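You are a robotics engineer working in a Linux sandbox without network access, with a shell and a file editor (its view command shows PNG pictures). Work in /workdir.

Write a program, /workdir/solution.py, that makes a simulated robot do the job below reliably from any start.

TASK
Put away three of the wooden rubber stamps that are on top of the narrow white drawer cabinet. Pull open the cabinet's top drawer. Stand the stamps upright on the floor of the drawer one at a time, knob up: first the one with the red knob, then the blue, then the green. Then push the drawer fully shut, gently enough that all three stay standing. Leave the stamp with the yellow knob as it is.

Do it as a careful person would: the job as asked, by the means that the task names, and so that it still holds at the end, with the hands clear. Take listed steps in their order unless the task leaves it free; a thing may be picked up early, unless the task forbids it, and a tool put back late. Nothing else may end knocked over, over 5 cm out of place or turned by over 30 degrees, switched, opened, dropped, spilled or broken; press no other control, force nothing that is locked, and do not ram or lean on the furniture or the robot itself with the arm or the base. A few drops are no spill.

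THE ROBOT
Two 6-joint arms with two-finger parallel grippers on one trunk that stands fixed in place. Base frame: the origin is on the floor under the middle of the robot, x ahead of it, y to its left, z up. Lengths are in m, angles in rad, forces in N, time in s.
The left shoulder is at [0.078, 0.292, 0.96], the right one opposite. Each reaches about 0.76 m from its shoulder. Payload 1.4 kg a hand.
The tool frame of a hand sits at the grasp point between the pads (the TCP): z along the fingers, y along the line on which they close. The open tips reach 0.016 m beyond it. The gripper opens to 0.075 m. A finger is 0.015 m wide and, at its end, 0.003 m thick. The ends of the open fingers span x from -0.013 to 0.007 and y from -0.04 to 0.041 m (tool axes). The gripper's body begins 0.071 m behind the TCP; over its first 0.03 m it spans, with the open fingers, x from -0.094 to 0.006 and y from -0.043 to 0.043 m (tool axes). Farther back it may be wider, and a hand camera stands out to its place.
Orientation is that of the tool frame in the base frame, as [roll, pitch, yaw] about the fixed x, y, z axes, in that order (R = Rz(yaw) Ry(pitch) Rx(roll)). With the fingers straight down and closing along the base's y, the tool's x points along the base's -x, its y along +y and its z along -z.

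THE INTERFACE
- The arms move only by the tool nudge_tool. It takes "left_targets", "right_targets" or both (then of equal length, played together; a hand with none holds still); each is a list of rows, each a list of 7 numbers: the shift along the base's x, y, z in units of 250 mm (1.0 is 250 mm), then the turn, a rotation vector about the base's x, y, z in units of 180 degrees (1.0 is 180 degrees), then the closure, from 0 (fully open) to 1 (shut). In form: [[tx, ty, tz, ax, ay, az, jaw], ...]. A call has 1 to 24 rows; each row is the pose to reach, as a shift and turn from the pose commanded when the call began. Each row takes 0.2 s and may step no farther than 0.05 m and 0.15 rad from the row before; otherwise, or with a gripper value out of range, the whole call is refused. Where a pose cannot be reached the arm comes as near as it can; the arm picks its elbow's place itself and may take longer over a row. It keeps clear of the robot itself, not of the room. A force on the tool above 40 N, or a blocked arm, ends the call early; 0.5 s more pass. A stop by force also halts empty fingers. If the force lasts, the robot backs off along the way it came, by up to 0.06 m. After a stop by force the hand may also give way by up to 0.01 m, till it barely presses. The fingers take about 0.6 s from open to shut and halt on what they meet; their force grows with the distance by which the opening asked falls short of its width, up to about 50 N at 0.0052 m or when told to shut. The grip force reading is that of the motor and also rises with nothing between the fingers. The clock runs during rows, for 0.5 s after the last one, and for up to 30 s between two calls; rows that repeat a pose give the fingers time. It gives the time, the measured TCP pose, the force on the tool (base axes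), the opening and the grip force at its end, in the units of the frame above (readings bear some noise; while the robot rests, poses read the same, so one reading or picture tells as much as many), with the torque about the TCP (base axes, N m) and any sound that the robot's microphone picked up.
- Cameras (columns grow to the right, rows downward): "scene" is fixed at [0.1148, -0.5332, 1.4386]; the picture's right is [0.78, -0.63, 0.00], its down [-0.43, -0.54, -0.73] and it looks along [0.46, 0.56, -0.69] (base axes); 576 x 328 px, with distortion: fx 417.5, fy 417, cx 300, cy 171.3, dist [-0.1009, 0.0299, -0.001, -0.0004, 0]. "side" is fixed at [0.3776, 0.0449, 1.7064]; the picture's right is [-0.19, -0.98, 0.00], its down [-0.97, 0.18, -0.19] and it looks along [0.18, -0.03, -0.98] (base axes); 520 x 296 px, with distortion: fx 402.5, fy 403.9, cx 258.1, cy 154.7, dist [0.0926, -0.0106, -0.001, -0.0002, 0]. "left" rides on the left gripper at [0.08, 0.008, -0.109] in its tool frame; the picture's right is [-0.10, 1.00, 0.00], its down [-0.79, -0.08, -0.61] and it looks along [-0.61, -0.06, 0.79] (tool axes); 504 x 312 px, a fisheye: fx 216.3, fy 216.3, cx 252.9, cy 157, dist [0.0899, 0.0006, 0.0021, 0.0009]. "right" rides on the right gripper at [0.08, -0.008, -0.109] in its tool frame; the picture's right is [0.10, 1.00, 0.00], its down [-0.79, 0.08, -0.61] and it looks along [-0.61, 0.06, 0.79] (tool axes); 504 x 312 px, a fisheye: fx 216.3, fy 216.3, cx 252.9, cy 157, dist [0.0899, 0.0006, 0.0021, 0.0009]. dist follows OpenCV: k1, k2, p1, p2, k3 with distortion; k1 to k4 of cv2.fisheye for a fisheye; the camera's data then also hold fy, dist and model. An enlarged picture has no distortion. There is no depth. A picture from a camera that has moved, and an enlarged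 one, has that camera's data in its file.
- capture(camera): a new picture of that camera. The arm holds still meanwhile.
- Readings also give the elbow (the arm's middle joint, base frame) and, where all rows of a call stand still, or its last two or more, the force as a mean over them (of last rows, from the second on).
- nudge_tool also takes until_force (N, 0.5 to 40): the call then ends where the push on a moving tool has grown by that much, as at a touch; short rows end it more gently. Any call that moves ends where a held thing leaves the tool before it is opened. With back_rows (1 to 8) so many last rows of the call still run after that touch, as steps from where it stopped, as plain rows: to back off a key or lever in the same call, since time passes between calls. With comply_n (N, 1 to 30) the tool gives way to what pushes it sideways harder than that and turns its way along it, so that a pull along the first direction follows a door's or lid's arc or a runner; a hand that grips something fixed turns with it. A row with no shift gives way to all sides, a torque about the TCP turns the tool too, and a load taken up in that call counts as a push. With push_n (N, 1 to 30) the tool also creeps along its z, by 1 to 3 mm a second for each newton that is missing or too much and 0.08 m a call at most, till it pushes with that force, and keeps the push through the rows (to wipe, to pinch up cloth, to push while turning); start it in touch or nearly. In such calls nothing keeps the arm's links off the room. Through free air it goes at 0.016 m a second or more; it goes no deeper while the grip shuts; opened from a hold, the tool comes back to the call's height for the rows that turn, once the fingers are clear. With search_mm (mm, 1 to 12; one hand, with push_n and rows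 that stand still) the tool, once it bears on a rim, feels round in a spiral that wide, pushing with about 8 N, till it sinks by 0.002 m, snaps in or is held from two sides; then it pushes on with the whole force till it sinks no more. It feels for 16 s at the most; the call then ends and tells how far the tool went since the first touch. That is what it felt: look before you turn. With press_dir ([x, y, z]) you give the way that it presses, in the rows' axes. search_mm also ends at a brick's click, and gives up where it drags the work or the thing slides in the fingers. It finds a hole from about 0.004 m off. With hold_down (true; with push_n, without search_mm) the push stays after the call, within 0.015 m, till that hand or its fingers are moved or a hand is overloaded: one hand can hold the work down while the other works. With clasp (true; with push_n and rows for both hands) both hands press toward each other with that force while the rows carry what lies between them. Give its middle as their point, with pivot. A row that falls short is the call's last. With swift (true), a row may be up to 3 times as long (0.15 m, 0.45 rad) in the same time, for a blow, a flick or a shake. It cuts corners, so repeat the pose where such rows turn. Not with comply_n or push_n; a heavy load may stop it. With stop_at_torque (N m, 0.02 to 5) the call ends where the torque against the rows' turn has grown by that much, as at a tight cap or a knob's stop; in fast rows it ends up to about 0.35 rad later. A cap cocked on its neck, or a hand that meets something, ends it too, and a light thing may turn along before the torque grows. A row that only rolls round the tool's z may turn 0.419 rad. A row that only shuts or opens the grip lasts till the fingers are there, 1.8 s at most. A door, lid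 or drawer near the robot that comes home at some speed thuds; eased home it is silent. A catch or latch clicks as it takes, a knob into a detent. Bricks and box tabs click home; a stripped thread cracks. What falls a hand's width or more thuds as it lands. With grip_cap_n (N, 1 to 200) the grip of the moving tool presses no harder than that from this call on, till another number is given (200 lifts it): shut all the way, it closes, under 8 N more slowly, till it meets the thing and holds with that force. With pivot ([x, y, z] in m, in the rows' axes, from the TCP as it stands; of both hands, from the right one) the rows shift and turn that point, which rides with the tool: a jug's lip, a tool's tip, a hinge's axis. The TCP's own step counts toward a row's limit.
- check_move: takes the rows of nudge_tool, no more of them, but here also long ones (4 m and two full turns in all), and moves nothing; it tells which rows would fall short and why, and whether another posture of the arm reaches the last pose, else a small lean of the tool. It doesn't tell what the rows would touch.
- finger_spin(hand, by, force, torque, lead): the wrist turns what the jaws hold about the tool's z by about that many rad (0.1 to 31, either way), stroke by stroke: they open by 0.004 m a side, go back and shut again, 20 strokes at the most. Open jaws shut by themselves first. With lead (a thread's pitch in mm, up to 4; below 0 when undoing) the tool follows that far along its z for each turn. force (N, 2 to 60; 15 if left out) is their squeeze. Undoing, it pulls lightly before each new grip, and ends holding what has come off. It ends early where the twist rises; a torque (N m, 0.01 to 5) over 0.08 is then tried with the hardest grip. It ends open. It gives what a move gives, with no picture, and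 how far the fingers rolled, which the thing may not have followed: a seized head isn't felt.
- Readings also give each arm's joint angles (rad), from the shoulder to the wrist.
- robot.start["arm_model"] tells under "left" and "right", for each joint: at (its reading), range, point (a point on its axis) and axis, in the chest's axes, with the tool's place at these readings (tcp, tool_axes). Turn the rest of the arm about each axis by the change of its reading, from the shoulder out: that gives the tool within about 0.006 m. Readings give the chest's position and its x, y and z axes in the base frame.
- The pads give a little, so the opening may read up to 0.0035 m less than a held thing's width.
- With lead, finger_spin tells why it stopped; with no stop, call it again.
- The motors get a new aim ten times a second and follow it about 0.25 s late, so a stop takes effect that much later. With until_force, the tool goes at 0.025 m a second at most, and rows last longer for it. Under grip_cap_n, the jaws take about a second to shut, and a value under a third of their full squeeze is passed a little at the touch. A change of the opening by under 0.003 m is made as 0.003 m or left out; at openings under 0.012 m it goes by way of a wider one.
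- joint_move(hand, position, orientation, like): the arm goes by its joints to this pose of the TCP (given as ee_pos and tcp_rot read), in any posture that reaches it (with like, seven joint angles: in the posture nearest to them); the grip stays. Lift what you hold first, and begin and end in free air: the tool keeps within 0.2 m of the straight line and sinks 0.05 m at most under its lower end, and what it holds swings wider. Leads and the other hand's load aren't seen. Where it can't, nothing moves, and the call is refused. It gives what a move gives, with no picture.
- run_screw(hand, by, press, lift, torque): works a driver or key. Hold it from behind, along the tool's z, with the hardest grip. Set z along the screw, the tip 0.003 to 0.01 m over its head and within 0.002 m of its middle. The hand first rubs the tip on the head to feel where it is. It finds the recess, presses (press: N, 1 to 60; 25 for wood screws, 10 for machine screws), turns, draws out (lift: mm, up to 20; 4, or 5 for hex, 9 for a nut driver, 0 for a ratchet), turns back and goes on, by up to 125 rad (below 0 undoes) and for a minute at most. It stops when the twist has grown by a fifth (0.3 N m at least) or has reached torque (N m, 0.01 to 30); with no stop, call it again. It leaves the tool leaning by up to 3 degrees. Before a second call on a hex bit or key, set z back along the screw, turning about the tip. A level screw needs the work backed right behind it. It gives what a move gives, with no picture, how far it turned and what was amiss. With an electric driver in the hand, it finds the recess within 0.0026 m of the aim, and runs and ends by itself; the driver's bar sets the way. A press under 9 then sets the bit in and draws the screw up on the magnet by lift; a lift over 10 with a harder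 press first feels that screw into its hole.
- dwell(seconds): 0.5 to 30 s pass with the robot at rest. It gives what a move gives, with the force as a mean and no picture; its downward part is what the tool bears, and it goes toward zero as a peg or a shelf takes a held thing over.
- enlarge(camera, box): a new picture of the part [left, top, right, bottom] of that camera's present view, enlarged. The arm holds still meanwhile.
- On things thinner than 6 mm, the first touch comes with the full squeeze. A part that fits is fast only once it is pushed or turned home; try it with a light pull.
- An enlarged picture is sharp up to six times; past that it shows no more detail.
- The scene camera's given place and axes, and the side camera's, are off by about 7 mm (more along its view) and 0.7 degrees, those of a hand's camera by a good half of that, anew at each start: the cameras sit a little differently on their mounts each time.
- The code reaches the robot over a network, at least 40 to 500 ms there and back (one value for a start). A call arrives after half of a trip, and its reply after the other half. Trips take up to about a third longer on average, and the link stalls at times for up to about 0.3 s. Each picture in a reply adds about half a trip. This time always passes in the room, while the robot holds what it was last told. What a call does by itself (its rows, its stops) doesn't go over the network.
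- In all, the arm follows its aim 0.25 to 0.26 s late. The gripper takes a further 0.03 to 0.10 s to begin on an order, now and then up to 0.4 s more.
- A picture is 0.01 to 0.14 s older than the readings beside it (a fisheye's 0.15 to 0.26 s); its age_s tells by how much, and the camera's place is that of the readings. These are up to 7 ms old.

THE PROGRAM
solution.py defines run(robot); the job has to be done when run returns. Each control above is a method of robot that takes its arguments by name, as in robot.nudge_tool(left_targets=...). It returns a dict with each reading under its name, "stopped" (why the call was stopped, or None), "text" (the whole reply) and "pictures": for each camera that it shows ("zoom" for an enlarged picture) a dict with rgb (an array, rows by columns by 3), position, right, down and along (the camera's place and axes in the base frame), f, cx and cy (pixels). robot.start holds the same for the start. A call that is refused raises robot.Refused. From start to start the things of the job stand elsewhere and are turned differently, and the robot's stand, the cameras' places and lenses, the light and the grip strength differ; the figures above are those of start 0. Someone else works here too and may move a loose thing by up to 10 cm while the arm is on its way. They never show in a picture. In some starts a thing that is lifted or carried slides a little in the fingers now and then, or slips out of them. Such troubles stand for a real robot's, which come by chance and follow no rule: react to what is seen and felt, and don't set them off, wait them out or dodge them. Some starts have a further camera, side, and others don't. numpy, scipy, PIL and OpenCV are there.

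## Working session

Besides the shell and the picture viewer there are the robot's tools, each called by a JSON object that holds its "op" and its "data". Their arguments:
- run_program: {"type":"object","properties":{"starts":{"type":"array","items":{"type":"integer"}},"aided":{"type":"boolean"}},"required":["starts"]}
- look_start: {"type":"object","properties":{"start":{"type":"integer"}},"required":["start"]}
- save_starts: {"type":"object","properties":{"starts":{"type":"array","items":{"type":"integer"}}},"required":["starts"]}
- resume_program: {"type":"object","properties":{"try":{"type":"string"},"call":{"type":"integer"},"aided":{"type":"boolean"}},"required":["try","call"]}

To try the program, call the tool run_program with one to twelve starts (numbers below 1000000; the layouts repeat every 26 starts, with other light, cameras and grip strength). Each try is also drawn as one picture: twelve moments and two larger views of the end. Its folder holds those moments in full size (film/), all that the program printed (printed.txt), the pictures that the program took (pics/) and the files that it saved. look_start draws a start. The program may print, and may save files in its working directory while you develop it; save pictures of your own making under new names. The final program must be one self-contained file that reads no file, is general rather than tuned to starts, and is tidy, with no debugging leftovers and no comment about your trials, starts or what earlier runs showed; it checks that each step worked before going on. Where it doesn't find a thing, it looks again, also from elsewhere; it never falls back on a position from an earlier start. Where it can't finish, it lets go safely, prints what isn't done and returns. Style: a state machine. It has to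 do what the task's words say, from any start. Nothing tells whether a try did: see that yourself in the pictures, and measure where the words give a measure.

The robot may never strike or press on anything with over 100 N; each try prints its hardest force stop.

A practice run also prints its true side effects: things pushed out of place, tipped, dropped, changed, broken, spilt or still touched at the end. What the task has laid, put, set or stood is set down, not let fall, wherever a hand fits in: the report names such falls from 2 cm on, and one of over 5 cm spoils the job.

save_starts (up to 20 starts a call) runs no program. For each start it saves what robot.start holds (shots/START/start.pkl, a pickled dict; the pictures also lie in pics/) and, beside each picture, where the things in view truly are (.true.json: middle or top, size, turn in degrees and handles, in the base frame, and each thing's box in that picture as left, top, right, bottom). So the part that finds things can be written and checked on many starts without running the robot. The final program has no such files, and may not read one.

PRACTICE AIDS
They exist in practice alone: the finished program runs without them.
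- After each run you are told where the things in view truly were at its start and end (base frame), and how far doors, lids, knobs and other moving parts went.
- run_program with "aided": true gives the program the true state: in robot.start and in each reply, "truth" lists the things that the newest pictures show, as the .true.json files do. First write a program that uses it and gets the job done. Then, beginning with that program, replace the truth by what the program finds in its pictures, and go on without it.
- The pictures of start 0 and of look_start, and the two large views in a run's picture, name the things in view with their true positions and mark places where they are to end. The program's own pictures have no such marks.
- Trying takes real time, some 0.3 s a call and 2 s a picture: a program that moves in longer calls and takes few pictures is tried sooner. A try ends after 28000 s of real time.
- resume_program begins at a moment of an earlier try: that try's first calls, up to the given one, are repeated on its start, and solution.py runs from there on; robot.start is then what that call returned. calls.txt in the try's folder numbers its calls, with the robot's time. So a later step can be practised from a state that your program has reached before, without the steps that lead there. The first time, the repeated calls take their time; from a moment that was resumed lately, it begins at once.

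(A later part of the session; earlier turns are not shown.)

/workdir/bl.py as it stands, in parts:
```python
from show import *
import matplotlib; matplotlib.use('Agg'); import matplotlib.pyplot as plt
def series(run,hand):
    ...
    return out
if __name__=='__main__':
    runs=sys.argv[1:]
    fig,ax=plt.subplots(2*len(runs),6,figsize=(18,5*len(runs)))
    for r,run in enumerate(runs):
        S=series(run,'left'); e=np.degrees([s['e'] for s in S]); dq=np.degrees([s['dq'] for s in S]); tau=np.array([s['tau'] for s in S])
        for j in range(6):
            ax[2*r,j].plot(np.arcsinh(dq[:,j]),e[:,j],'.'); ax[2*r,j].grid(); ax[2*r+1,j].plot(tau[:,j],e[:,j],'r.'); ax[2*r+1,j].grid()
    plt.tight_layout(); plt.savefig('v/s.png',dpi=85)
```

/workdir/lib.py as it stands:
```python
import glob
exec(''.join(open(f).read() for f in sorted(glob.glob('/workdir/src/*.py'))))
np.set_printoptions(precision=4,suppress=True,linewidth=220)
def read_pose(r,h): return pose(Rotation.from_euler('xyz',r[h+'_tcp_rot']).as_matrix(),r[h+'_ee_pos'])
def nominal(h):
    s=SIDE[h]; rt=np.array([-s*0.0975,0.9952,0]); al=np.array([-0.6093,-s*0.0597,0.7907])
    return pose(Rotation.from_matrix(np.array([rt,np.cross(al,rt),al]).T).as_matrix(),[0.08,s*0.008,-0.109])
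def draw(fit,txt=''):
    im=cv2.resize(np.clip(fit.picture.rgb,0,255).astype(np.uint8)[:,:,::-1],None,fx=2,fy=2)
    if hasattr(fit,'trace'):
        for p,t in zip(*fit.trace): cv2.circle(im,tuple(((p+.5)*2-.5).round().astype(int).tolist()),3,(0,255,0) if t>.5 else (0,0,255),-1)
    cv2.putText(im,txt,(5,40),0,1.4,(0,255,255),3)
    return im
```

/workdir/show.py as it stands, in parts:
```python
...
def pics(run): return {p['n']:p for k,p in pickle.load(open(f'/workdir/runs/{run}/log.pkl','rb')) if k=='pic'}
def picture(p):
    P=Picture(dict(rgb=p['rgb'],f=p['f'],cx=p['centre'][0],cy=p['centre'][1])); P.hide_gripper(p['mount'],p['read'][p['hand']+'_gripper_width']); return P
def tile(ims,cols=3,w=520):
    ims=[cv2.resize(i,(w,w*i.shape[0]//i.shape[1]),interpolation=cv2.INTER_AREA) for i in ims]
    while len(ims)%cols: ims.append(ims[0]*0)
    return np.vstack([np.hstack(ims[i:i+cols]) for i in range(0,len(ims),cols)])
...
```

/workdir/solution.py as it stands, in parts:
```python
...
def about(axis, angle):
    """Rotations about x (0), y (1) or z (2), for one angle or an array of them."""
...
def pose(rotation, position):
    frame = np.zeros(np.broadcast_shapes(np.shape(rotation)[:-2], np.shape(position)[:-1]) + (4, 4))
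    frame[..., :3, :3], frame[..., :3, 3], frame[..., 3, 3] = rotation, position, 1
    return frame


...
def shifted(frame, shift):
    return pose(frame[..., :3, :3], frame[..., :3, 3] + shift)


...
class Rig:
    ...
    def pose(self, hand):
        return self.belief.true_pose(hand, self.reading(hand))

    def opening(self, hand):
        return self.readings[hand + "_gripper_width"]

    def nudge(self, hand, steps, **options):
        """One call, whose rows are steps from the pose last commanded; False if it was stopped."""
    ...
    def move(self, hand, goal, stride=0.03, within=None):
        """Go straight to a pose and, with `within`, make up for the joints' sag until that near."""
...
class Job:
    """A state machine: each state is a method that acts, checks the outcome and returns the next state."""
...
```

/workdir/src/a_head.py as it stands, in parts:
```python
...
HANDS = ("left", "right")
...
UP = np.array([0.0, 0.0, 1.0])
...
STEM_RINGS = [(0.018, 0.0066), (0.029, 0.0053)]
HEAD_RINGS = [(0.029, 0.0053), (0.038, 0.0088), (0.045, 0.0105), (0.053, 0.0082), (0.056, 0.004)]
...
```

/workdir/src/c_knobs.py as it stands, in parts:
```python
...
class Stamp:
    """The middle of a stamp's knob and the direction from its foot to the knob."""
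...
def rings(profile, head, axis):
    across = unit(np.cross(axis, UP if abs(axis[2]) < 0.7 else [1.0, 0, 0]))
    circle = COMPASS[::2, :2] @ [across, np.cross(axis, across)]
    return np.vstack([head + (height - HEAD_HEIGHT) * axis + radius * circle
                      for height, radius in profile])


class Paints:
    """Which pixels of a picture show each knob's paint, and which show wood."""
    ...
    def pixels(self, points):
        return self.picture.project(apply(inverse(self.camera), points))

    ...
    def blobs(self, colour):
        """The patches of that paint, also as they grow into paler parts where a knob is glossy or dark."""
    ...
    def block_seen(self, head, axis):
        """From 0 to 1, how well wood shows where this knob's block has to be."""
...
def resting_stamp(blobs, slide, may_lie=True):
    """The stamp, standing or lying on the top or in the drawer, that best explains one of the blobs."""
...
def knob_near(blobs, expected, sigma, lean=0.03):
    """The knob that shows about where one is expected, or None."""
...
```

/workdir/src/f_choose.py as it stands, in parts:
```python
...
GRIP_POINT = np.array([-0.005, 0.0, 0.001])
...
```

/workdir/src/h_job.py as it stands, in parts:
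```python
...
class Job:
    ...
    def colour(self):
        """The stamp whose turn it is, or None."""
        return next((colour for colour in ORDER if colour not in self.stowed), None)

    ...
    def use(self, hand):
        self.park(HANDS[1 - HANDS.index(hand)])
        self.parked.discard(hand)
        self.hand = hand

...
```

View /workdir/v/s.png

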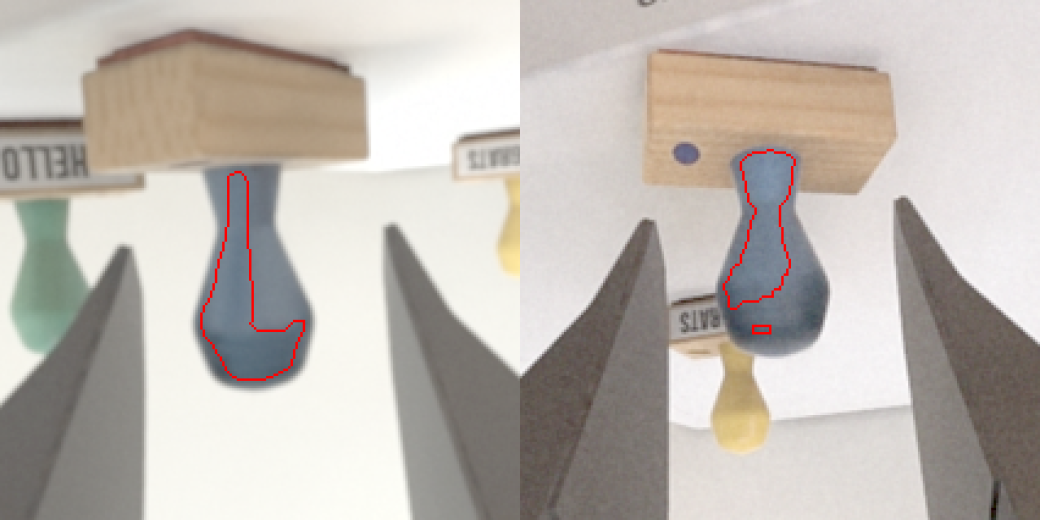

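```bash
cd /workdir; cat > plot.py <<'E'
import cv2,numpy as np
def scatter(x,y,t='',w=270,h=200,c=None):
    im=np.full((h,w,3),255,np.uint8); x=np.asarray(x,float); y=np.asarray(y,float)
    xl,xh,yl,yh=min(x.min(),0),max(x.max(),0),min(y.min(),0),max(y.max(),0)
    X=lambda v:int(10+(v-xl)/(xh-xl+1e-12)*(w-20)); Y=lambda v:int(h-10-(v-yl)/(yh-yl+1e-12)*(h-40))
    cv2.line(im,(X(0),0),(X(0),h),(200,200,200)); cv2.line(im,(0,Y(0)),(w,Y(0)),(200,200,200))
    for i,(a,b) in enumerate(zip(x,y)): cv2.circle(im,(X(a),Y(b)),2,(200,0,0) if c is None or not c[i] else (0,0,255),-1)
    cv2.putText(im,f'{t} x{xl:.2f}:{xh:.2f} y{yl:.2f}:{yh:.2f}',(2,12),0,0.4,(0,0,0)); cv2.rectangle(im,(0,0),(w-1,h-1),(0,0,0))
    return im
E
python3 - <<'E'
s=open('/workdir/bl.py').read()
s=s.replace("import matplotlib; matplotlib.use('Agg'); import matplotlib.pyplot as plt","from plot import scatter")
s=s[:s.index("if __name__")]+'''if __name__=='__main__':
    rows=[]
    for run in sys.argv[1:]:
        S=series(run,'left'); e=np.degrees([s['e'] for s in S]); dq=np.degrees([s['dq'] for s in S]); tau=np.array([s['tau'] for s in S])
        rows.append(np.hstack([scatter(np.arcsinh(dq[:,j]),e[:,j],'dq-e') for j in range(6)]))
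        rows.append(np.hstack([scatter(tau[:,j],e[:,j],'tau-e') for j in range(6)]))
    cv2.imwrite('v/p.png',np.vstack(rows))
'''
open('/workdir/bl.py','w').write(s)
E
python3 bl.py 011_start12 011_start16; python3 show.py 011_start17:82,88,122
```

```text
(no output)
```

View /workdir/v/p.png

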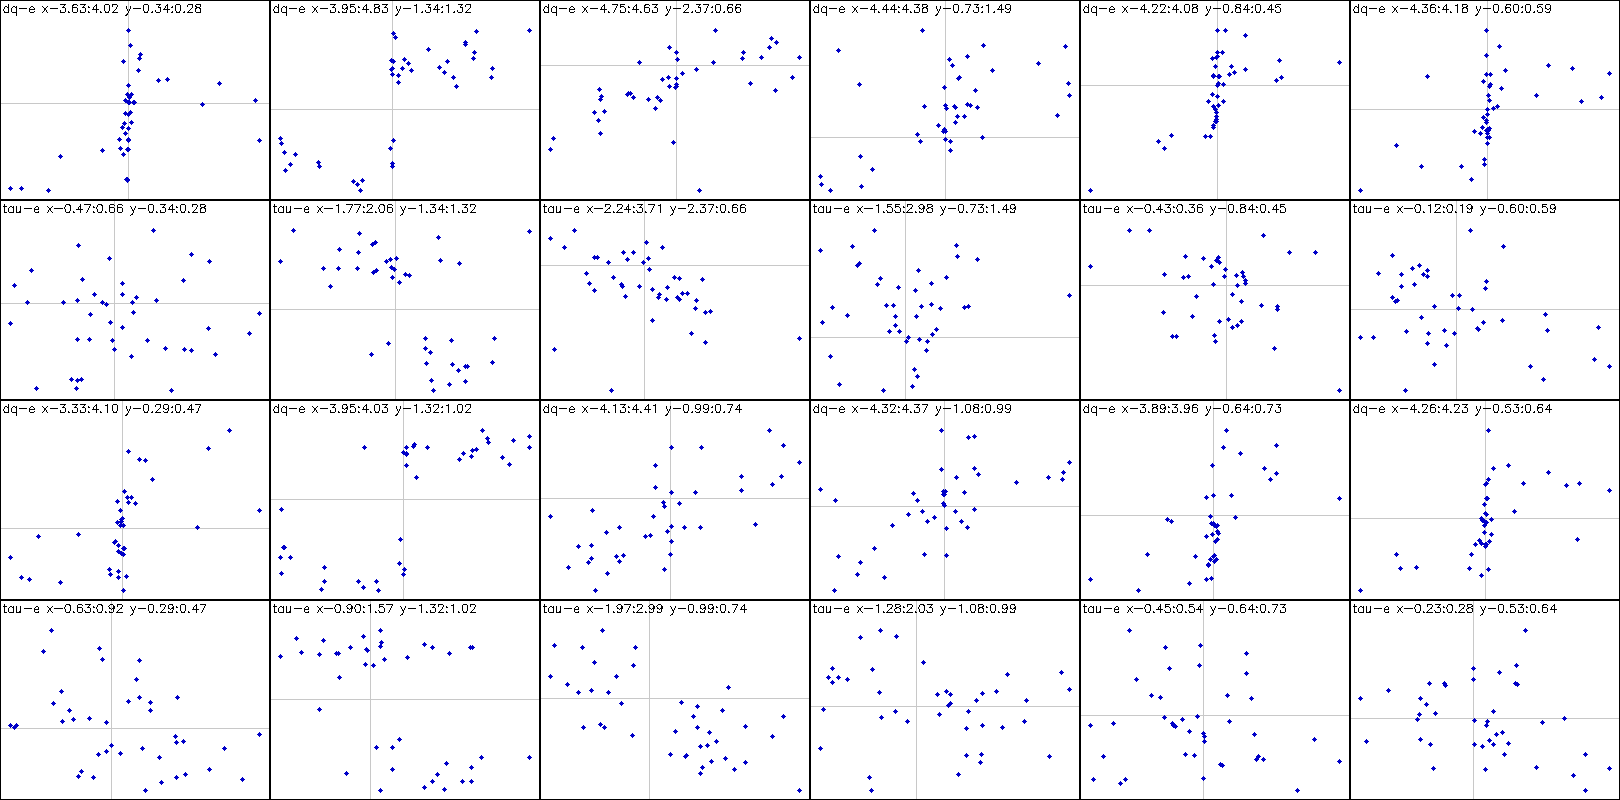

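View /workdir/v/s.png

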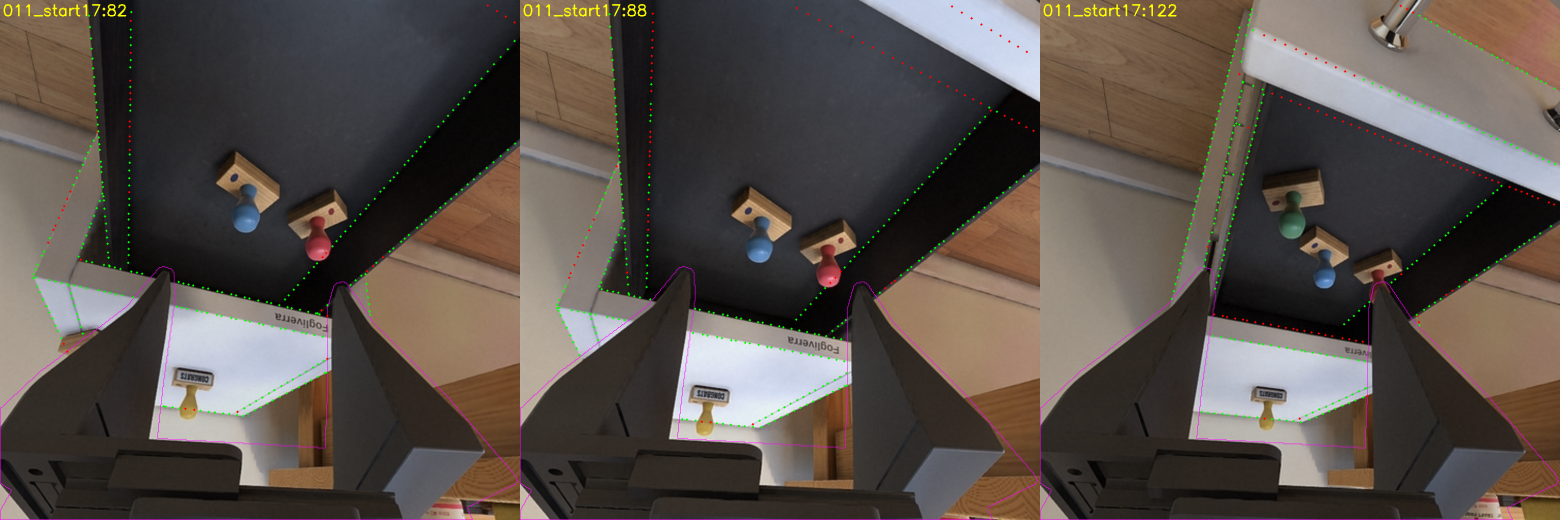

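```bash
cd /workdir; cat > t8.py <<'E'
from show import *
def knobview(run,n,colour,slide=None):
    p=pics(run)[n]; P=picture(p); pa=Paints(P,p['pose']@p['mount']); bl=pa.blobs(colour)
    s=resting_stamp(bl,p['mean'][4])
    im=np.clip(255*(p['rgb'][:,:,::-1]/255)**0.7,0,255).astype(np.uint8); im=cv2.resize(im,None,fx=4,fy=4,interpolation=cv2.INTER_CUBIC)
    for b,c in zip(bl,[(0,0,255),(0,255,255),(255,0,255)]*5):
        for q in b.rim: cv2.circle(im,tuple((q*4+2).tolist()),1,c,-1)
    if s is None: c=bl[0].rim.mean(0)
    else:
        c=pa.pixels(s.head)
        for prof in (STEM_RINGS,HEAD_RINGS): cv2.polylines(im,[cv2.convexHull((pa.pixels(rings(prof,s.head,s.axis))*4+2).astype(np.int32))],True,(255,255,255),1)
        print(run,n,colour,s, 'block',pa.block_seen(s.head,s.axis))
    x,y=(c*4).astype(int); im=cv2.copyMakeBorder(im,200,200,200,200,0)
    return im[y:y+400,x:x+400]
if __name__=='__main__':
    cv2.imwrite('v/s.png',tile([knobview(a.split(':')[0],int(a.split(':')[1]),a.split(':')[2]) for a in sys.argv[1:]],4,400))
E
python3 t8.py 011_start17:82:blue 011_start17:88:blue 011_start17:122:green 011_start17:82:red; for s in 2 6 9 10 12 13 14 15 16 17; do grep LOOK runs/011_start$s/log.txt | awk '{print $NF}' | uniq | tr '\n' ' '; echo; done
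```

```text
011_start17 82 blue Stamp(head=array([-0.0513, -0.0064, -0.0585]), axis=array([-0.0051,  0.0014,  1.    ]), match=np.float64(0.8), sigma=np.float64(0.0019622940069012047)) block 1.0
011_start17 88 blue Stamp(head=array([-0.0513, -0.0063, -0.0583]), axis=array([-0.0011,  0.0022,  1.    ]), match=np.float64(0.7780701754385965), sigma=np.float64(0.002242703118420987)) block 1.0
011_start17 122 green Stamp(head=array([-0.1051, -0.058 , -0.0586]), axis=array([-0.0046, -0.0024,  1.    ]), match=np.float64(0.7899632802937576), sigma=np.float64(0.0020064553728666146)) block 1.0
011_start17 82 red Stamp(head=array([-0.0433,  0.0602, -0.0582]), axis=array([0.007 , 0.0047, 1.    ]), match=np.float64(0.8975845410628019), sigma=np.float64(0.0021754109299967307)) block 1.0
slide0.000 slide0.241 slide0.245 
slide0.000 slide0.266 slide0.269 slide0.268 
slide0.000 slide0.267 slide0.271 
slide0.000 slide0.251 slide0.252 slide0.253 
slide0.000 slide0.266 slide0.269 
slide0.000 slide0.251 slide0.256 
slide0.000 slide0.266 slide0.269 
slide0.000 slide0.251 slide0.253 
slide0.000 slide0.266 slide0.267 
slide0.000 slide0.228 slide0.229 slide0.230 
```

View /workdir/v/s.png

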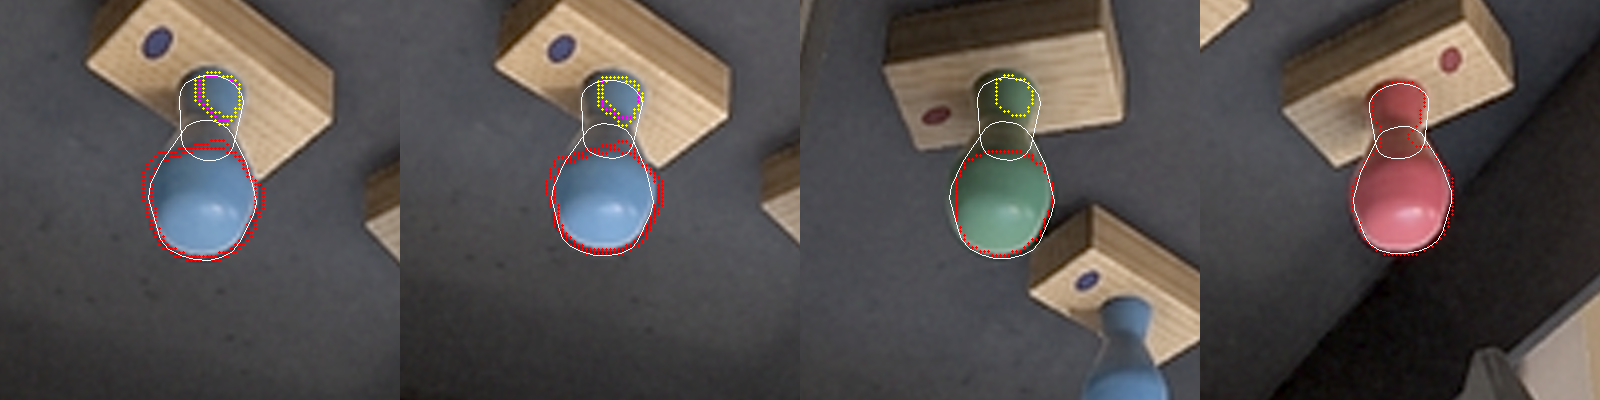

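```bash
cd /workdir; cat > bl2.py <<'E'
from bl import *
for f in sorted(glob.glob('runs/011*')):
    run=f.split('/')[1]
    for hand in HANDS:
        S=series(run,hand); S=[s for s in S if not 0.009<s['w']<0.015]
        if len(S)<15: continue
        e=np.degrees([s['e'] for s in S]); 
        d=np.degrees([s['path'][-1]-(s['path'][-3] if len(s['path'])>2 else s['qc0']) for s in S]); dq=np.degrees([s['dq'] for s in S])
        out=[]
        for j in range(6):
            k=(abs(d[:,j])>0.3)&(dq[:,j]*np.sign(d[:,j])>0.5)
            A=np.c_[np.sign(d[k,j]),np.ones(k.sum())]; x=np.linalg.lstsq(A,e[k,j],rcond=None)[0]
            out.append(f'{x[0]:.2f}{x[1]:+.1f}±{np.std(e[k,j]-A@x):.2f}')
        print(run,hand[0],len(S),*out)
E
python3 bl2.py
```

```text
011_start10 l 46 0.10-0.0±0.14 0.84-0.1±0.20 0.40-0.1±0.32 0.51-0.2±0.30 0.35-0.1±0.14 0.34-0.0±0.10
011_start10 r 37 0.24+0.0±0.06 0.89-0.2±0.17 0.28-0.1±0.38 0.17-0.0±0.24 0.33+0.0±0.11 0.30-0.1±0.14
011_start12 l 44 0.16-0.1±0.07 0.87-0.0±0.28 0.45-0.3±0.36 0.59+0.1±0.34 0.37-0.2±0.15 0.33-0.1±0.11
011_start12 r 39 0.13-0.1±0.13 0.91-0.1±0.22 0.46-0.2±0.34 0.32+0.0±0.45 0.29-0.1±0.14 0.34-0.0±0.16
011_start13 l 43 0.22-0.1±0.06 0.85-0.0±0.21 0.41-0.3±0.26 0.27+0.1±0.23 0.39-0.1±0.16 0.28-0.0±0.14
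011_start13 r 35 0.18-0.0±0.08 0.82-0.0±0.26 0.40-0.2±0.41 0.32-0.0±0.27 0.37-0.0±0.16 0.25-0.0±0.12
011_start14 l 70 0.20-0.1±0.09 0.92-0.1±0.27 0.42-0.0±0.49 0.46-0.2±0.47 0.31-0.0±0.14 0.34+0.0±0.15
011_start14 r 15 0.11-0.0±0.12 0.55+0.1±0.33 0.20-0.1±0.31 0.27-0.0±0.25 0.32-0.1±0.12 0.31-0.0±0.20
011_start15 l 43 0.19+0.0±0.16 0.89-0.0±0.26 0.41-0.2±0.31 0.39-0.2±0.31 0.39-0.1±0.17 0.29-0.1±0.09
011_start15 r 43 0.19+0.0±0.14 0.87-0.0±0.24 0.44-0.1±0.34 0.29-0.0±0.37 0.21+0.0±0.09 0.17+0.0±0.23
011_start16 l 41 0.21+0.1±0.13 0.87-0.1±0.25 0.41-0.1±0.25 0.45+0.0±0.37 0.38+0.0±0.20 0.29-0.1±0.14
011_start16 r 36 0.19+0.0±0.07 0.80-0.1±0.26 0.26-0.2±0.40 0.37+0.2±0.25 0.33-0.1±0.20 0.29+0.1±0.07
011_start17 l 27 0.25-0.1±0.18 0.79-0.0±0.28 0.44+0.1±0.27 0.27+0.0±0.24 0.38-0.1±0.17 0.28-0.0±0.24
011_start17 r 75 0.16-0.0±0.11 0.84-0.1±0.29 0.38-0.0±0.23 0.34-0.0±0.30 0.38-0.0±0.15 0.36-0.0±0.16
011_start2 l 23 0.17-0.1±0.14 0.75-0.1±0.27 0.52-0.1±0.30 0.23+0.1±0.40 0.33-0.0±0.18 0.23-0.1±0.22
011_start2 r 54 0.21+0.0±0.05 0.87-0.1±0.29 0.32-0.2±0.44 0.14+0.1±0.31 0.26-0.0±0.14 0.35+0.1±0.12
011_start6 l 48 0.13-0.1±0.16 0.86-0.0±0.32 0.41-0.2±0.37 0.34+0.0±0.34 0.43-0.1±0.13 0.23-0.0±0.19
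011_start6 r 33 0.17+0.0±0.08 0.83-0.1±0.25 0.34-0.2±0.32 0.37+0.2±0.25 0.33+0.0±0.14 0.36+0.1±0.16
011_start9 l 23 0.28+0.1±0.11 0.82-0.1±0.33 0.27-0.2±0.44 0.29-0.0±0.35 0.41+0.1±0.20 0.41+0.1±0.09
011_start9 r 58 0.18+0.0±0.13 0.84-0.1±0.22 0.35-0.2±0.31 0.38+0.1±0.25 0.33-0.0±0.17 0.31+0.1±0.20
```

```bash
cd /workdir; cat > t9.py <<'E'
from show import *
import re
for f in sorted(glob.glob('runs/'+sys.argv[1]+'*/log.txt')):
    run=f.split('/')[1]; ps=pics(run); first={}; out=[]; state=None
    for l in open(f):
        if l.startswith('=='): state,colour=l.split()[1:3]
        if l.startswith('   seen'):
            for c,v in re.findall(r'(\w):\[([^\]]*)\]',l):
                v=np.array(v.split(),float)
                if v[2]>0 and np.linalg.norm(v-first.setdefault(c,v))>6: out.append(f'MOVED {c} {v-first[c]}'); first[c]=v
        if ' LOOK ' in l:
            n=int(l.split()[0]); p=ps[n]
            if state=='approach': before=p
            if state=='set_down':
                pa=Paints(picture(p),p['mount']); ax=UP@before['pose'][:3,:3]
                s=knob_near(pa.blobs(colour),Stamp(GRIP_POINT,ax),0.005,0.2)
                out.append(colour[0]+(' None' if s is None else f"{(s.head*1000).round().astype(int)} tilt{np.degrees(np.arctan2(-s.axis[0],-s.axis[2])-np.arctan2(-ax[0],-ax[2])):.0f},{np.degrees(s.axis[1]-ax[1]):.0f} m{s.match:.2f}"))
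    print(run,*out)
E
python3 t9.py 01
```

```text
010_start0 r[-14   0   5] tilt-0,4 m0.72
010_start11 r[-11   2   7] tilt4,6 m0.84 b[-7 -2  3] tilt-5,-2 m0.89 g[-8  2  7] tilt2,5 m0.73
010_start2
010_start3 r[-11   2   5] tilt-11,10 m0.88 b[-9  1  1] tilt-1,3 m0.91
010_start4 r[-8  0  1] tilt-4,4 m0.90 b[-8 -1  4] tilt-4,0 m0.97 g[-6  0  4] tilt-7,-1 m0.93
010_start5 r[-4  0  5] tilt-7,1 m0.93 b[-7  0  4] tilt-4,1 m0.90 g[-6  2  5] tilt-11,7 m0.90
010_start7 r[-8 -1  5] tilt-2,-3 m0.95 b[-7 -2  5] tilt-4,1 m0.96 g[-6 -2  3] tilt2,-6 m0.79
010_start8 r[-8  0  6] tilt-4,5 m0.91 b[-8 -2  5] tilt-12,-1 m0.82 g[-6 -1  0] tilt9,-5 m0.75
011_start10 r[-8 -1  2] tilt-5,-1 m0.89 b[-7 -2  4] tilt-5,-2 m0.92 g[-9  1  7] tilt-12,-1 m0.75
011_start12 r[-8 -1  2] tilt4,1 m0.91 b[-9 -7  8] tilt6,-14 m0.82 g[-9  2  7] tilt2,8 m0.87
011_start13 r[-6 -1  4] tilt-2,-2 m0.91 b[-7 -1  5] tilt-4,0 m0.93 g[-7  2  7] tilt6,5 m0.88
011_start14 r[-12   0   5] tilt2,5 m0.87 b[-6 -2  6] tilt-10,-3 m0.87 g None
011_start15 r[-6  0  5] tilt-9,1 m0.95 b[-7 -1  6] tilt-7,1 m0.94 g[-8  3  6] tilt-16,4 m0.85
011_start16 r[-5  1  7] tilt-1,5 m0.90 b None g[-9  1  6] tilt-2,2 m0.87
011_start17 r[-3  0  2] tilt-9,1 m0.93 b[-8 -1  6] tilt1,-0 m0.92 g[-5  2  7] tilt-13,4 m0.92
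011_start2 r[-9  0  3] tilt-2,3 m0.92 b[-4  0  7] tilt-4,-1 m0.94 g[-6  0  7] tilt-6,-1 m0.91
011_start6 r[-8  0  3] tilt4,1 m0.95 b[-5 -3  4] tilt-7,-5 m0.91 g[-8  1  7] tilt5,3 m0.88
011_start9 r[-5 -1  3] tilt-7,1 m0.89 b[-8  2  2] tilt-7,7 m0.94 g[-9  4  6] tilt-16,7 m0.88
```

```bash
cd /workdir; cat > t10.py <<'E'
from show import *
ims=[]
for f in sorted(glob.glob('runs/'+sys.argv[1]+'*/log.txt')):
    run=f.split('/')[1]; ps=pics(run); state=None
    for l in open(f):
        if l.startswith('=='): state,colour=l.split()[1:3]
        if ' LOOK ' in l and state=='set_down':
            p=ps[int(l.split()[0])]; im=p['rgb'][130:380,150:370,::-1].copy(); cv2.putText(im,run[4:]+colour[0],(2,14),0,0.5,(0,255,255)); ims.append(im)
cv2.imwrite('v/s.png',tile(ims[:24],8,200))
E
python3 t10.py 011_start1
```

```text
(no output)
```

View /workdir/v/s.png

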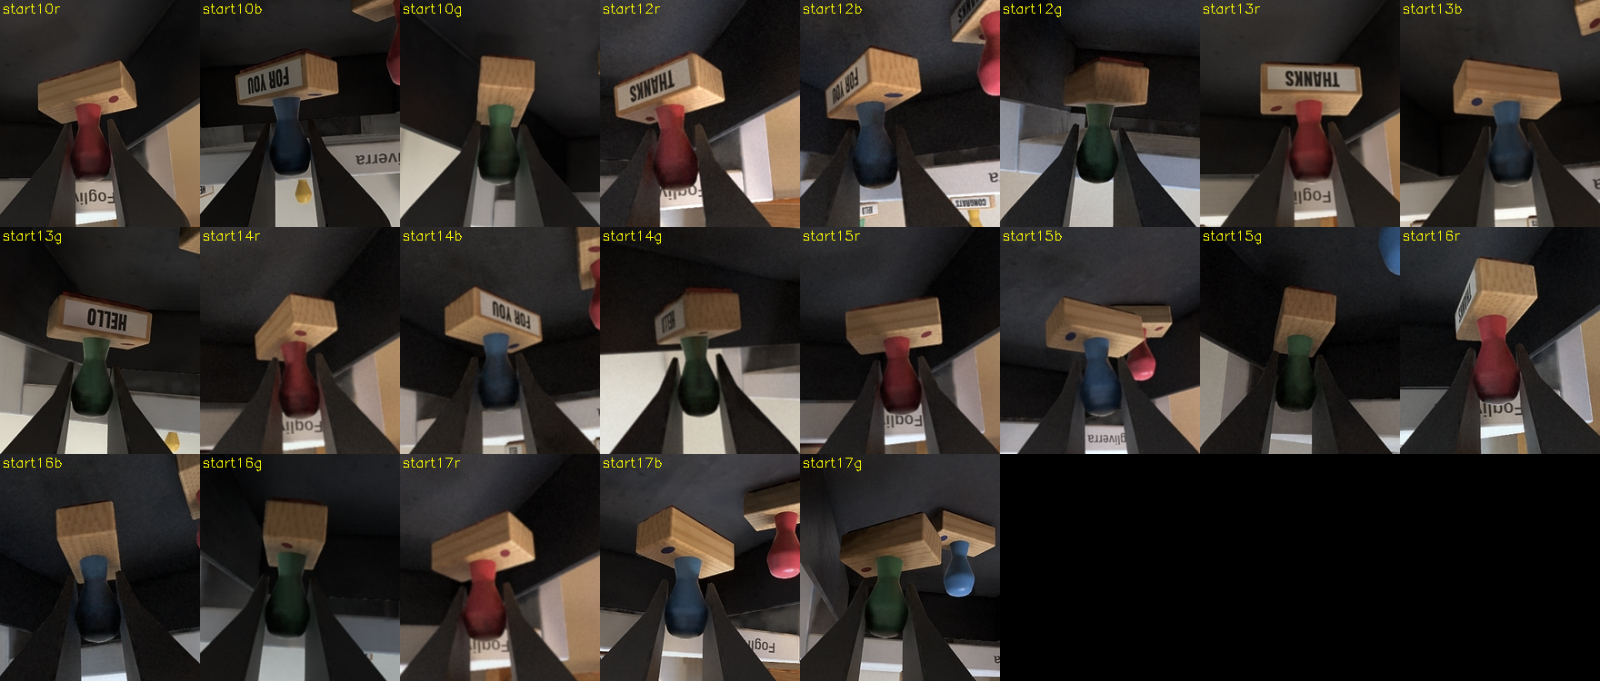

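```bash
cd /workdir; cat > x_pivot.py <<'E'


def _carry(job):
    rig,hand=job.rig,job.hand
    here=rig.pose(hand); rig.move(hand,shifted(here,[0,0,0.03]),0.02)
    here=rig.pose(hand); rig.picture(hand)
    goal=pose(here[:3,:3]@about(1,np.radians(-50)),here[:3,3]); 
    print('tilt',np.degrees(np.arccos(-here[2,2])),np.degrees(np.arccos(-goal[2,2])))
    rig.move(hand,goal,0.03); rig.picture(hand)
    for f in (5,3,2,1.5,1):
        rig.nudge(hand,np.zeros((6,6)),grip_cap_n=f); rig.picture(hand); print(f,rig.opening(hand),rig.readings[hand+'_finger_force'])
    for k in range(2):
        rig.nudge(hand,np.array([[0,0,0.01*s,0,0,0] for s in (1,0,1,0,1,0,0)]),grip_cap_n=1); rig.picture(hand); print(rig.opening(hand))
    return None
Job.carry=_carry
E
cat src/*.py dev.py x_pivot.py > solution.py
```

```text
(no output)
```

{"op": "run_program", "data": {"starts": [15]}}

```text
start 15: the program ran to its end; ended at 92 s after 59 calls; force stops 0; side effects: stamp thanks tipped; stamp thanks is still touched; picture: runs/012_start15/film.png
truly, at the start (base frame, m): top drawer middle [0.665, 0.03, 0.537], slid to 0.0 (shut 0.0, open 0.315); thanks stamp middle [0.585, 0.113, 0.648], turned 80.0 degrees; for you stamp middle [0.599, 0.05, 0.648], turned 42.0 degrees; hello stamp middle [0.641, -0.089, 0.648], turned -170.0 degrees; green-backed scouring sponge middle [0.48, 0.275, 0.756]; wooden gift tag middle [0.36, 0.405, 0.741], turned -85.0 degrees; paint brush middle [0.53, 0.346, 0.745], turned 3.0 degrees; paint pot lid middle [0.62, 0.285, 0.776], turned -90.0 degrees; wooden plaque middle [0.49, 0.435, 0.743], turned -86.0 degrees; paint pot middle [0.62, 0.285, 0.76], turned -90.0 degrees; wooden gift tag middle [0.365, 0.5, 0.741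], turned -96.0 degrees; rinsing jar middle [0.72, 0.285, 0.782], turned -90.0 degrees; eraser middle [0.5, 0.56, 0.745], turned -22.0 degrees; gold ink pad lid middle [0.69, 0.417, 0.755], turned to -0.0 degrees (shut 0.0, open 120.0); gold ink pad middle [0.694, 0.417, 0.746], turned -90.0 degrees; paper folding stick middle [0.385, 0.625, 0.743], turned -4.0 degrees
truly, at the end (base frame, m): top drawer middle [0.413, 0.03, 0.537], slid to 0.2513 (shut 0.0, open 0.315); thanks stamp middle [0.6, 0.112, 0.71], turned 78.0 degrees; top drawer inside top [0.487, 0.03, 0.516], turned -90.0 degrees; for you stamp middle [0.599, 0.05, 0.648], turned 42.0 degrees; hello stamp middle [0.641, -0.089, 0.648], turned -170.0 degrees; congrats stamp middle [0.708, 0.03, 0.648], turned -90.0 degrees; paint pot middle [0.62, 0.285, 0.76], turned -90.0 degrees; paint pot lid middle [0.62, 0.285, 0.776], turned -90.0 degrees; green-backed scouring sponge middle [0.48, 0.275, 0.756]; rinsing jar middle [0.72, 0.285, 0.782], turned -90.0 degrees; paint brush middle [0.53, 0.346, 0.745], turned 3.0 degrees; second drawer middle [0.665, 0.03, 0.441], slid to 0.0 (shut 0.0, open 0.315); cup of clean water middle [0.787, 0.338, 0.77], turned -90.0 degrees; gold ink pad lid middle [0.69, 0.417, 0.755], turned to -0.0 degrees (shut 0.0, open 120.0); gold ink pad middle [0.694, 0.417, 0.746], turned -90.0 degrees; bead jar middle [0.865, 0.3, 0.782], turned -90.0 degrees
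truly, parts that move: top drawer slides from 0 (shut) to 315 (open) mm: 0 at the start, 0 to 251.3 on the way, 251.3 at the end; gold ink pad lid turns from 0 (shut) to 120 (open) degrees: -0 at the start, -0 to -0 on the way, -0 at the end; second drawer slides from 0 (shut) to 315 (open) mm: 0 at the start, 0 to 0 on the way, 0 at the end; third drawer slides from 0 (shut) to 315 (open) mm: 0 at the start, 0 to 0 on the way, 0 at the end; fourth drawer slides from 0 (shut) to 315 (open) mm: 0 at the start, 0 to 0 on the way, 0 at the end
tilt 39.36749330120186 89.36742914746873
5 0.0196 7.5
3 0.0196 7.3
2 0.0196 5.9
1.5 0.0196 6.0
1 0.0196 5.9
0.0196
0.0196
```

```bash
cd /workdir; cat > t11.py <<'E'
from show import *
ps=pics(sys.argv[1]); ns=sorted(ps)[-int(sys.argv[2]):]
ims=[]
for n in ns:
    im=ps[n]['rgb'][90:400,130:390,::-1].copy(); cv2.putText(im,str(n),(2,14),0,0.5,(0,255,255)); ims.append(im)
cv2.imwrite('v/s.png',tile(ims,min(len(ims),5),260))
E
python3 t11.py 012_start15 9
```

```text
(no output)
```

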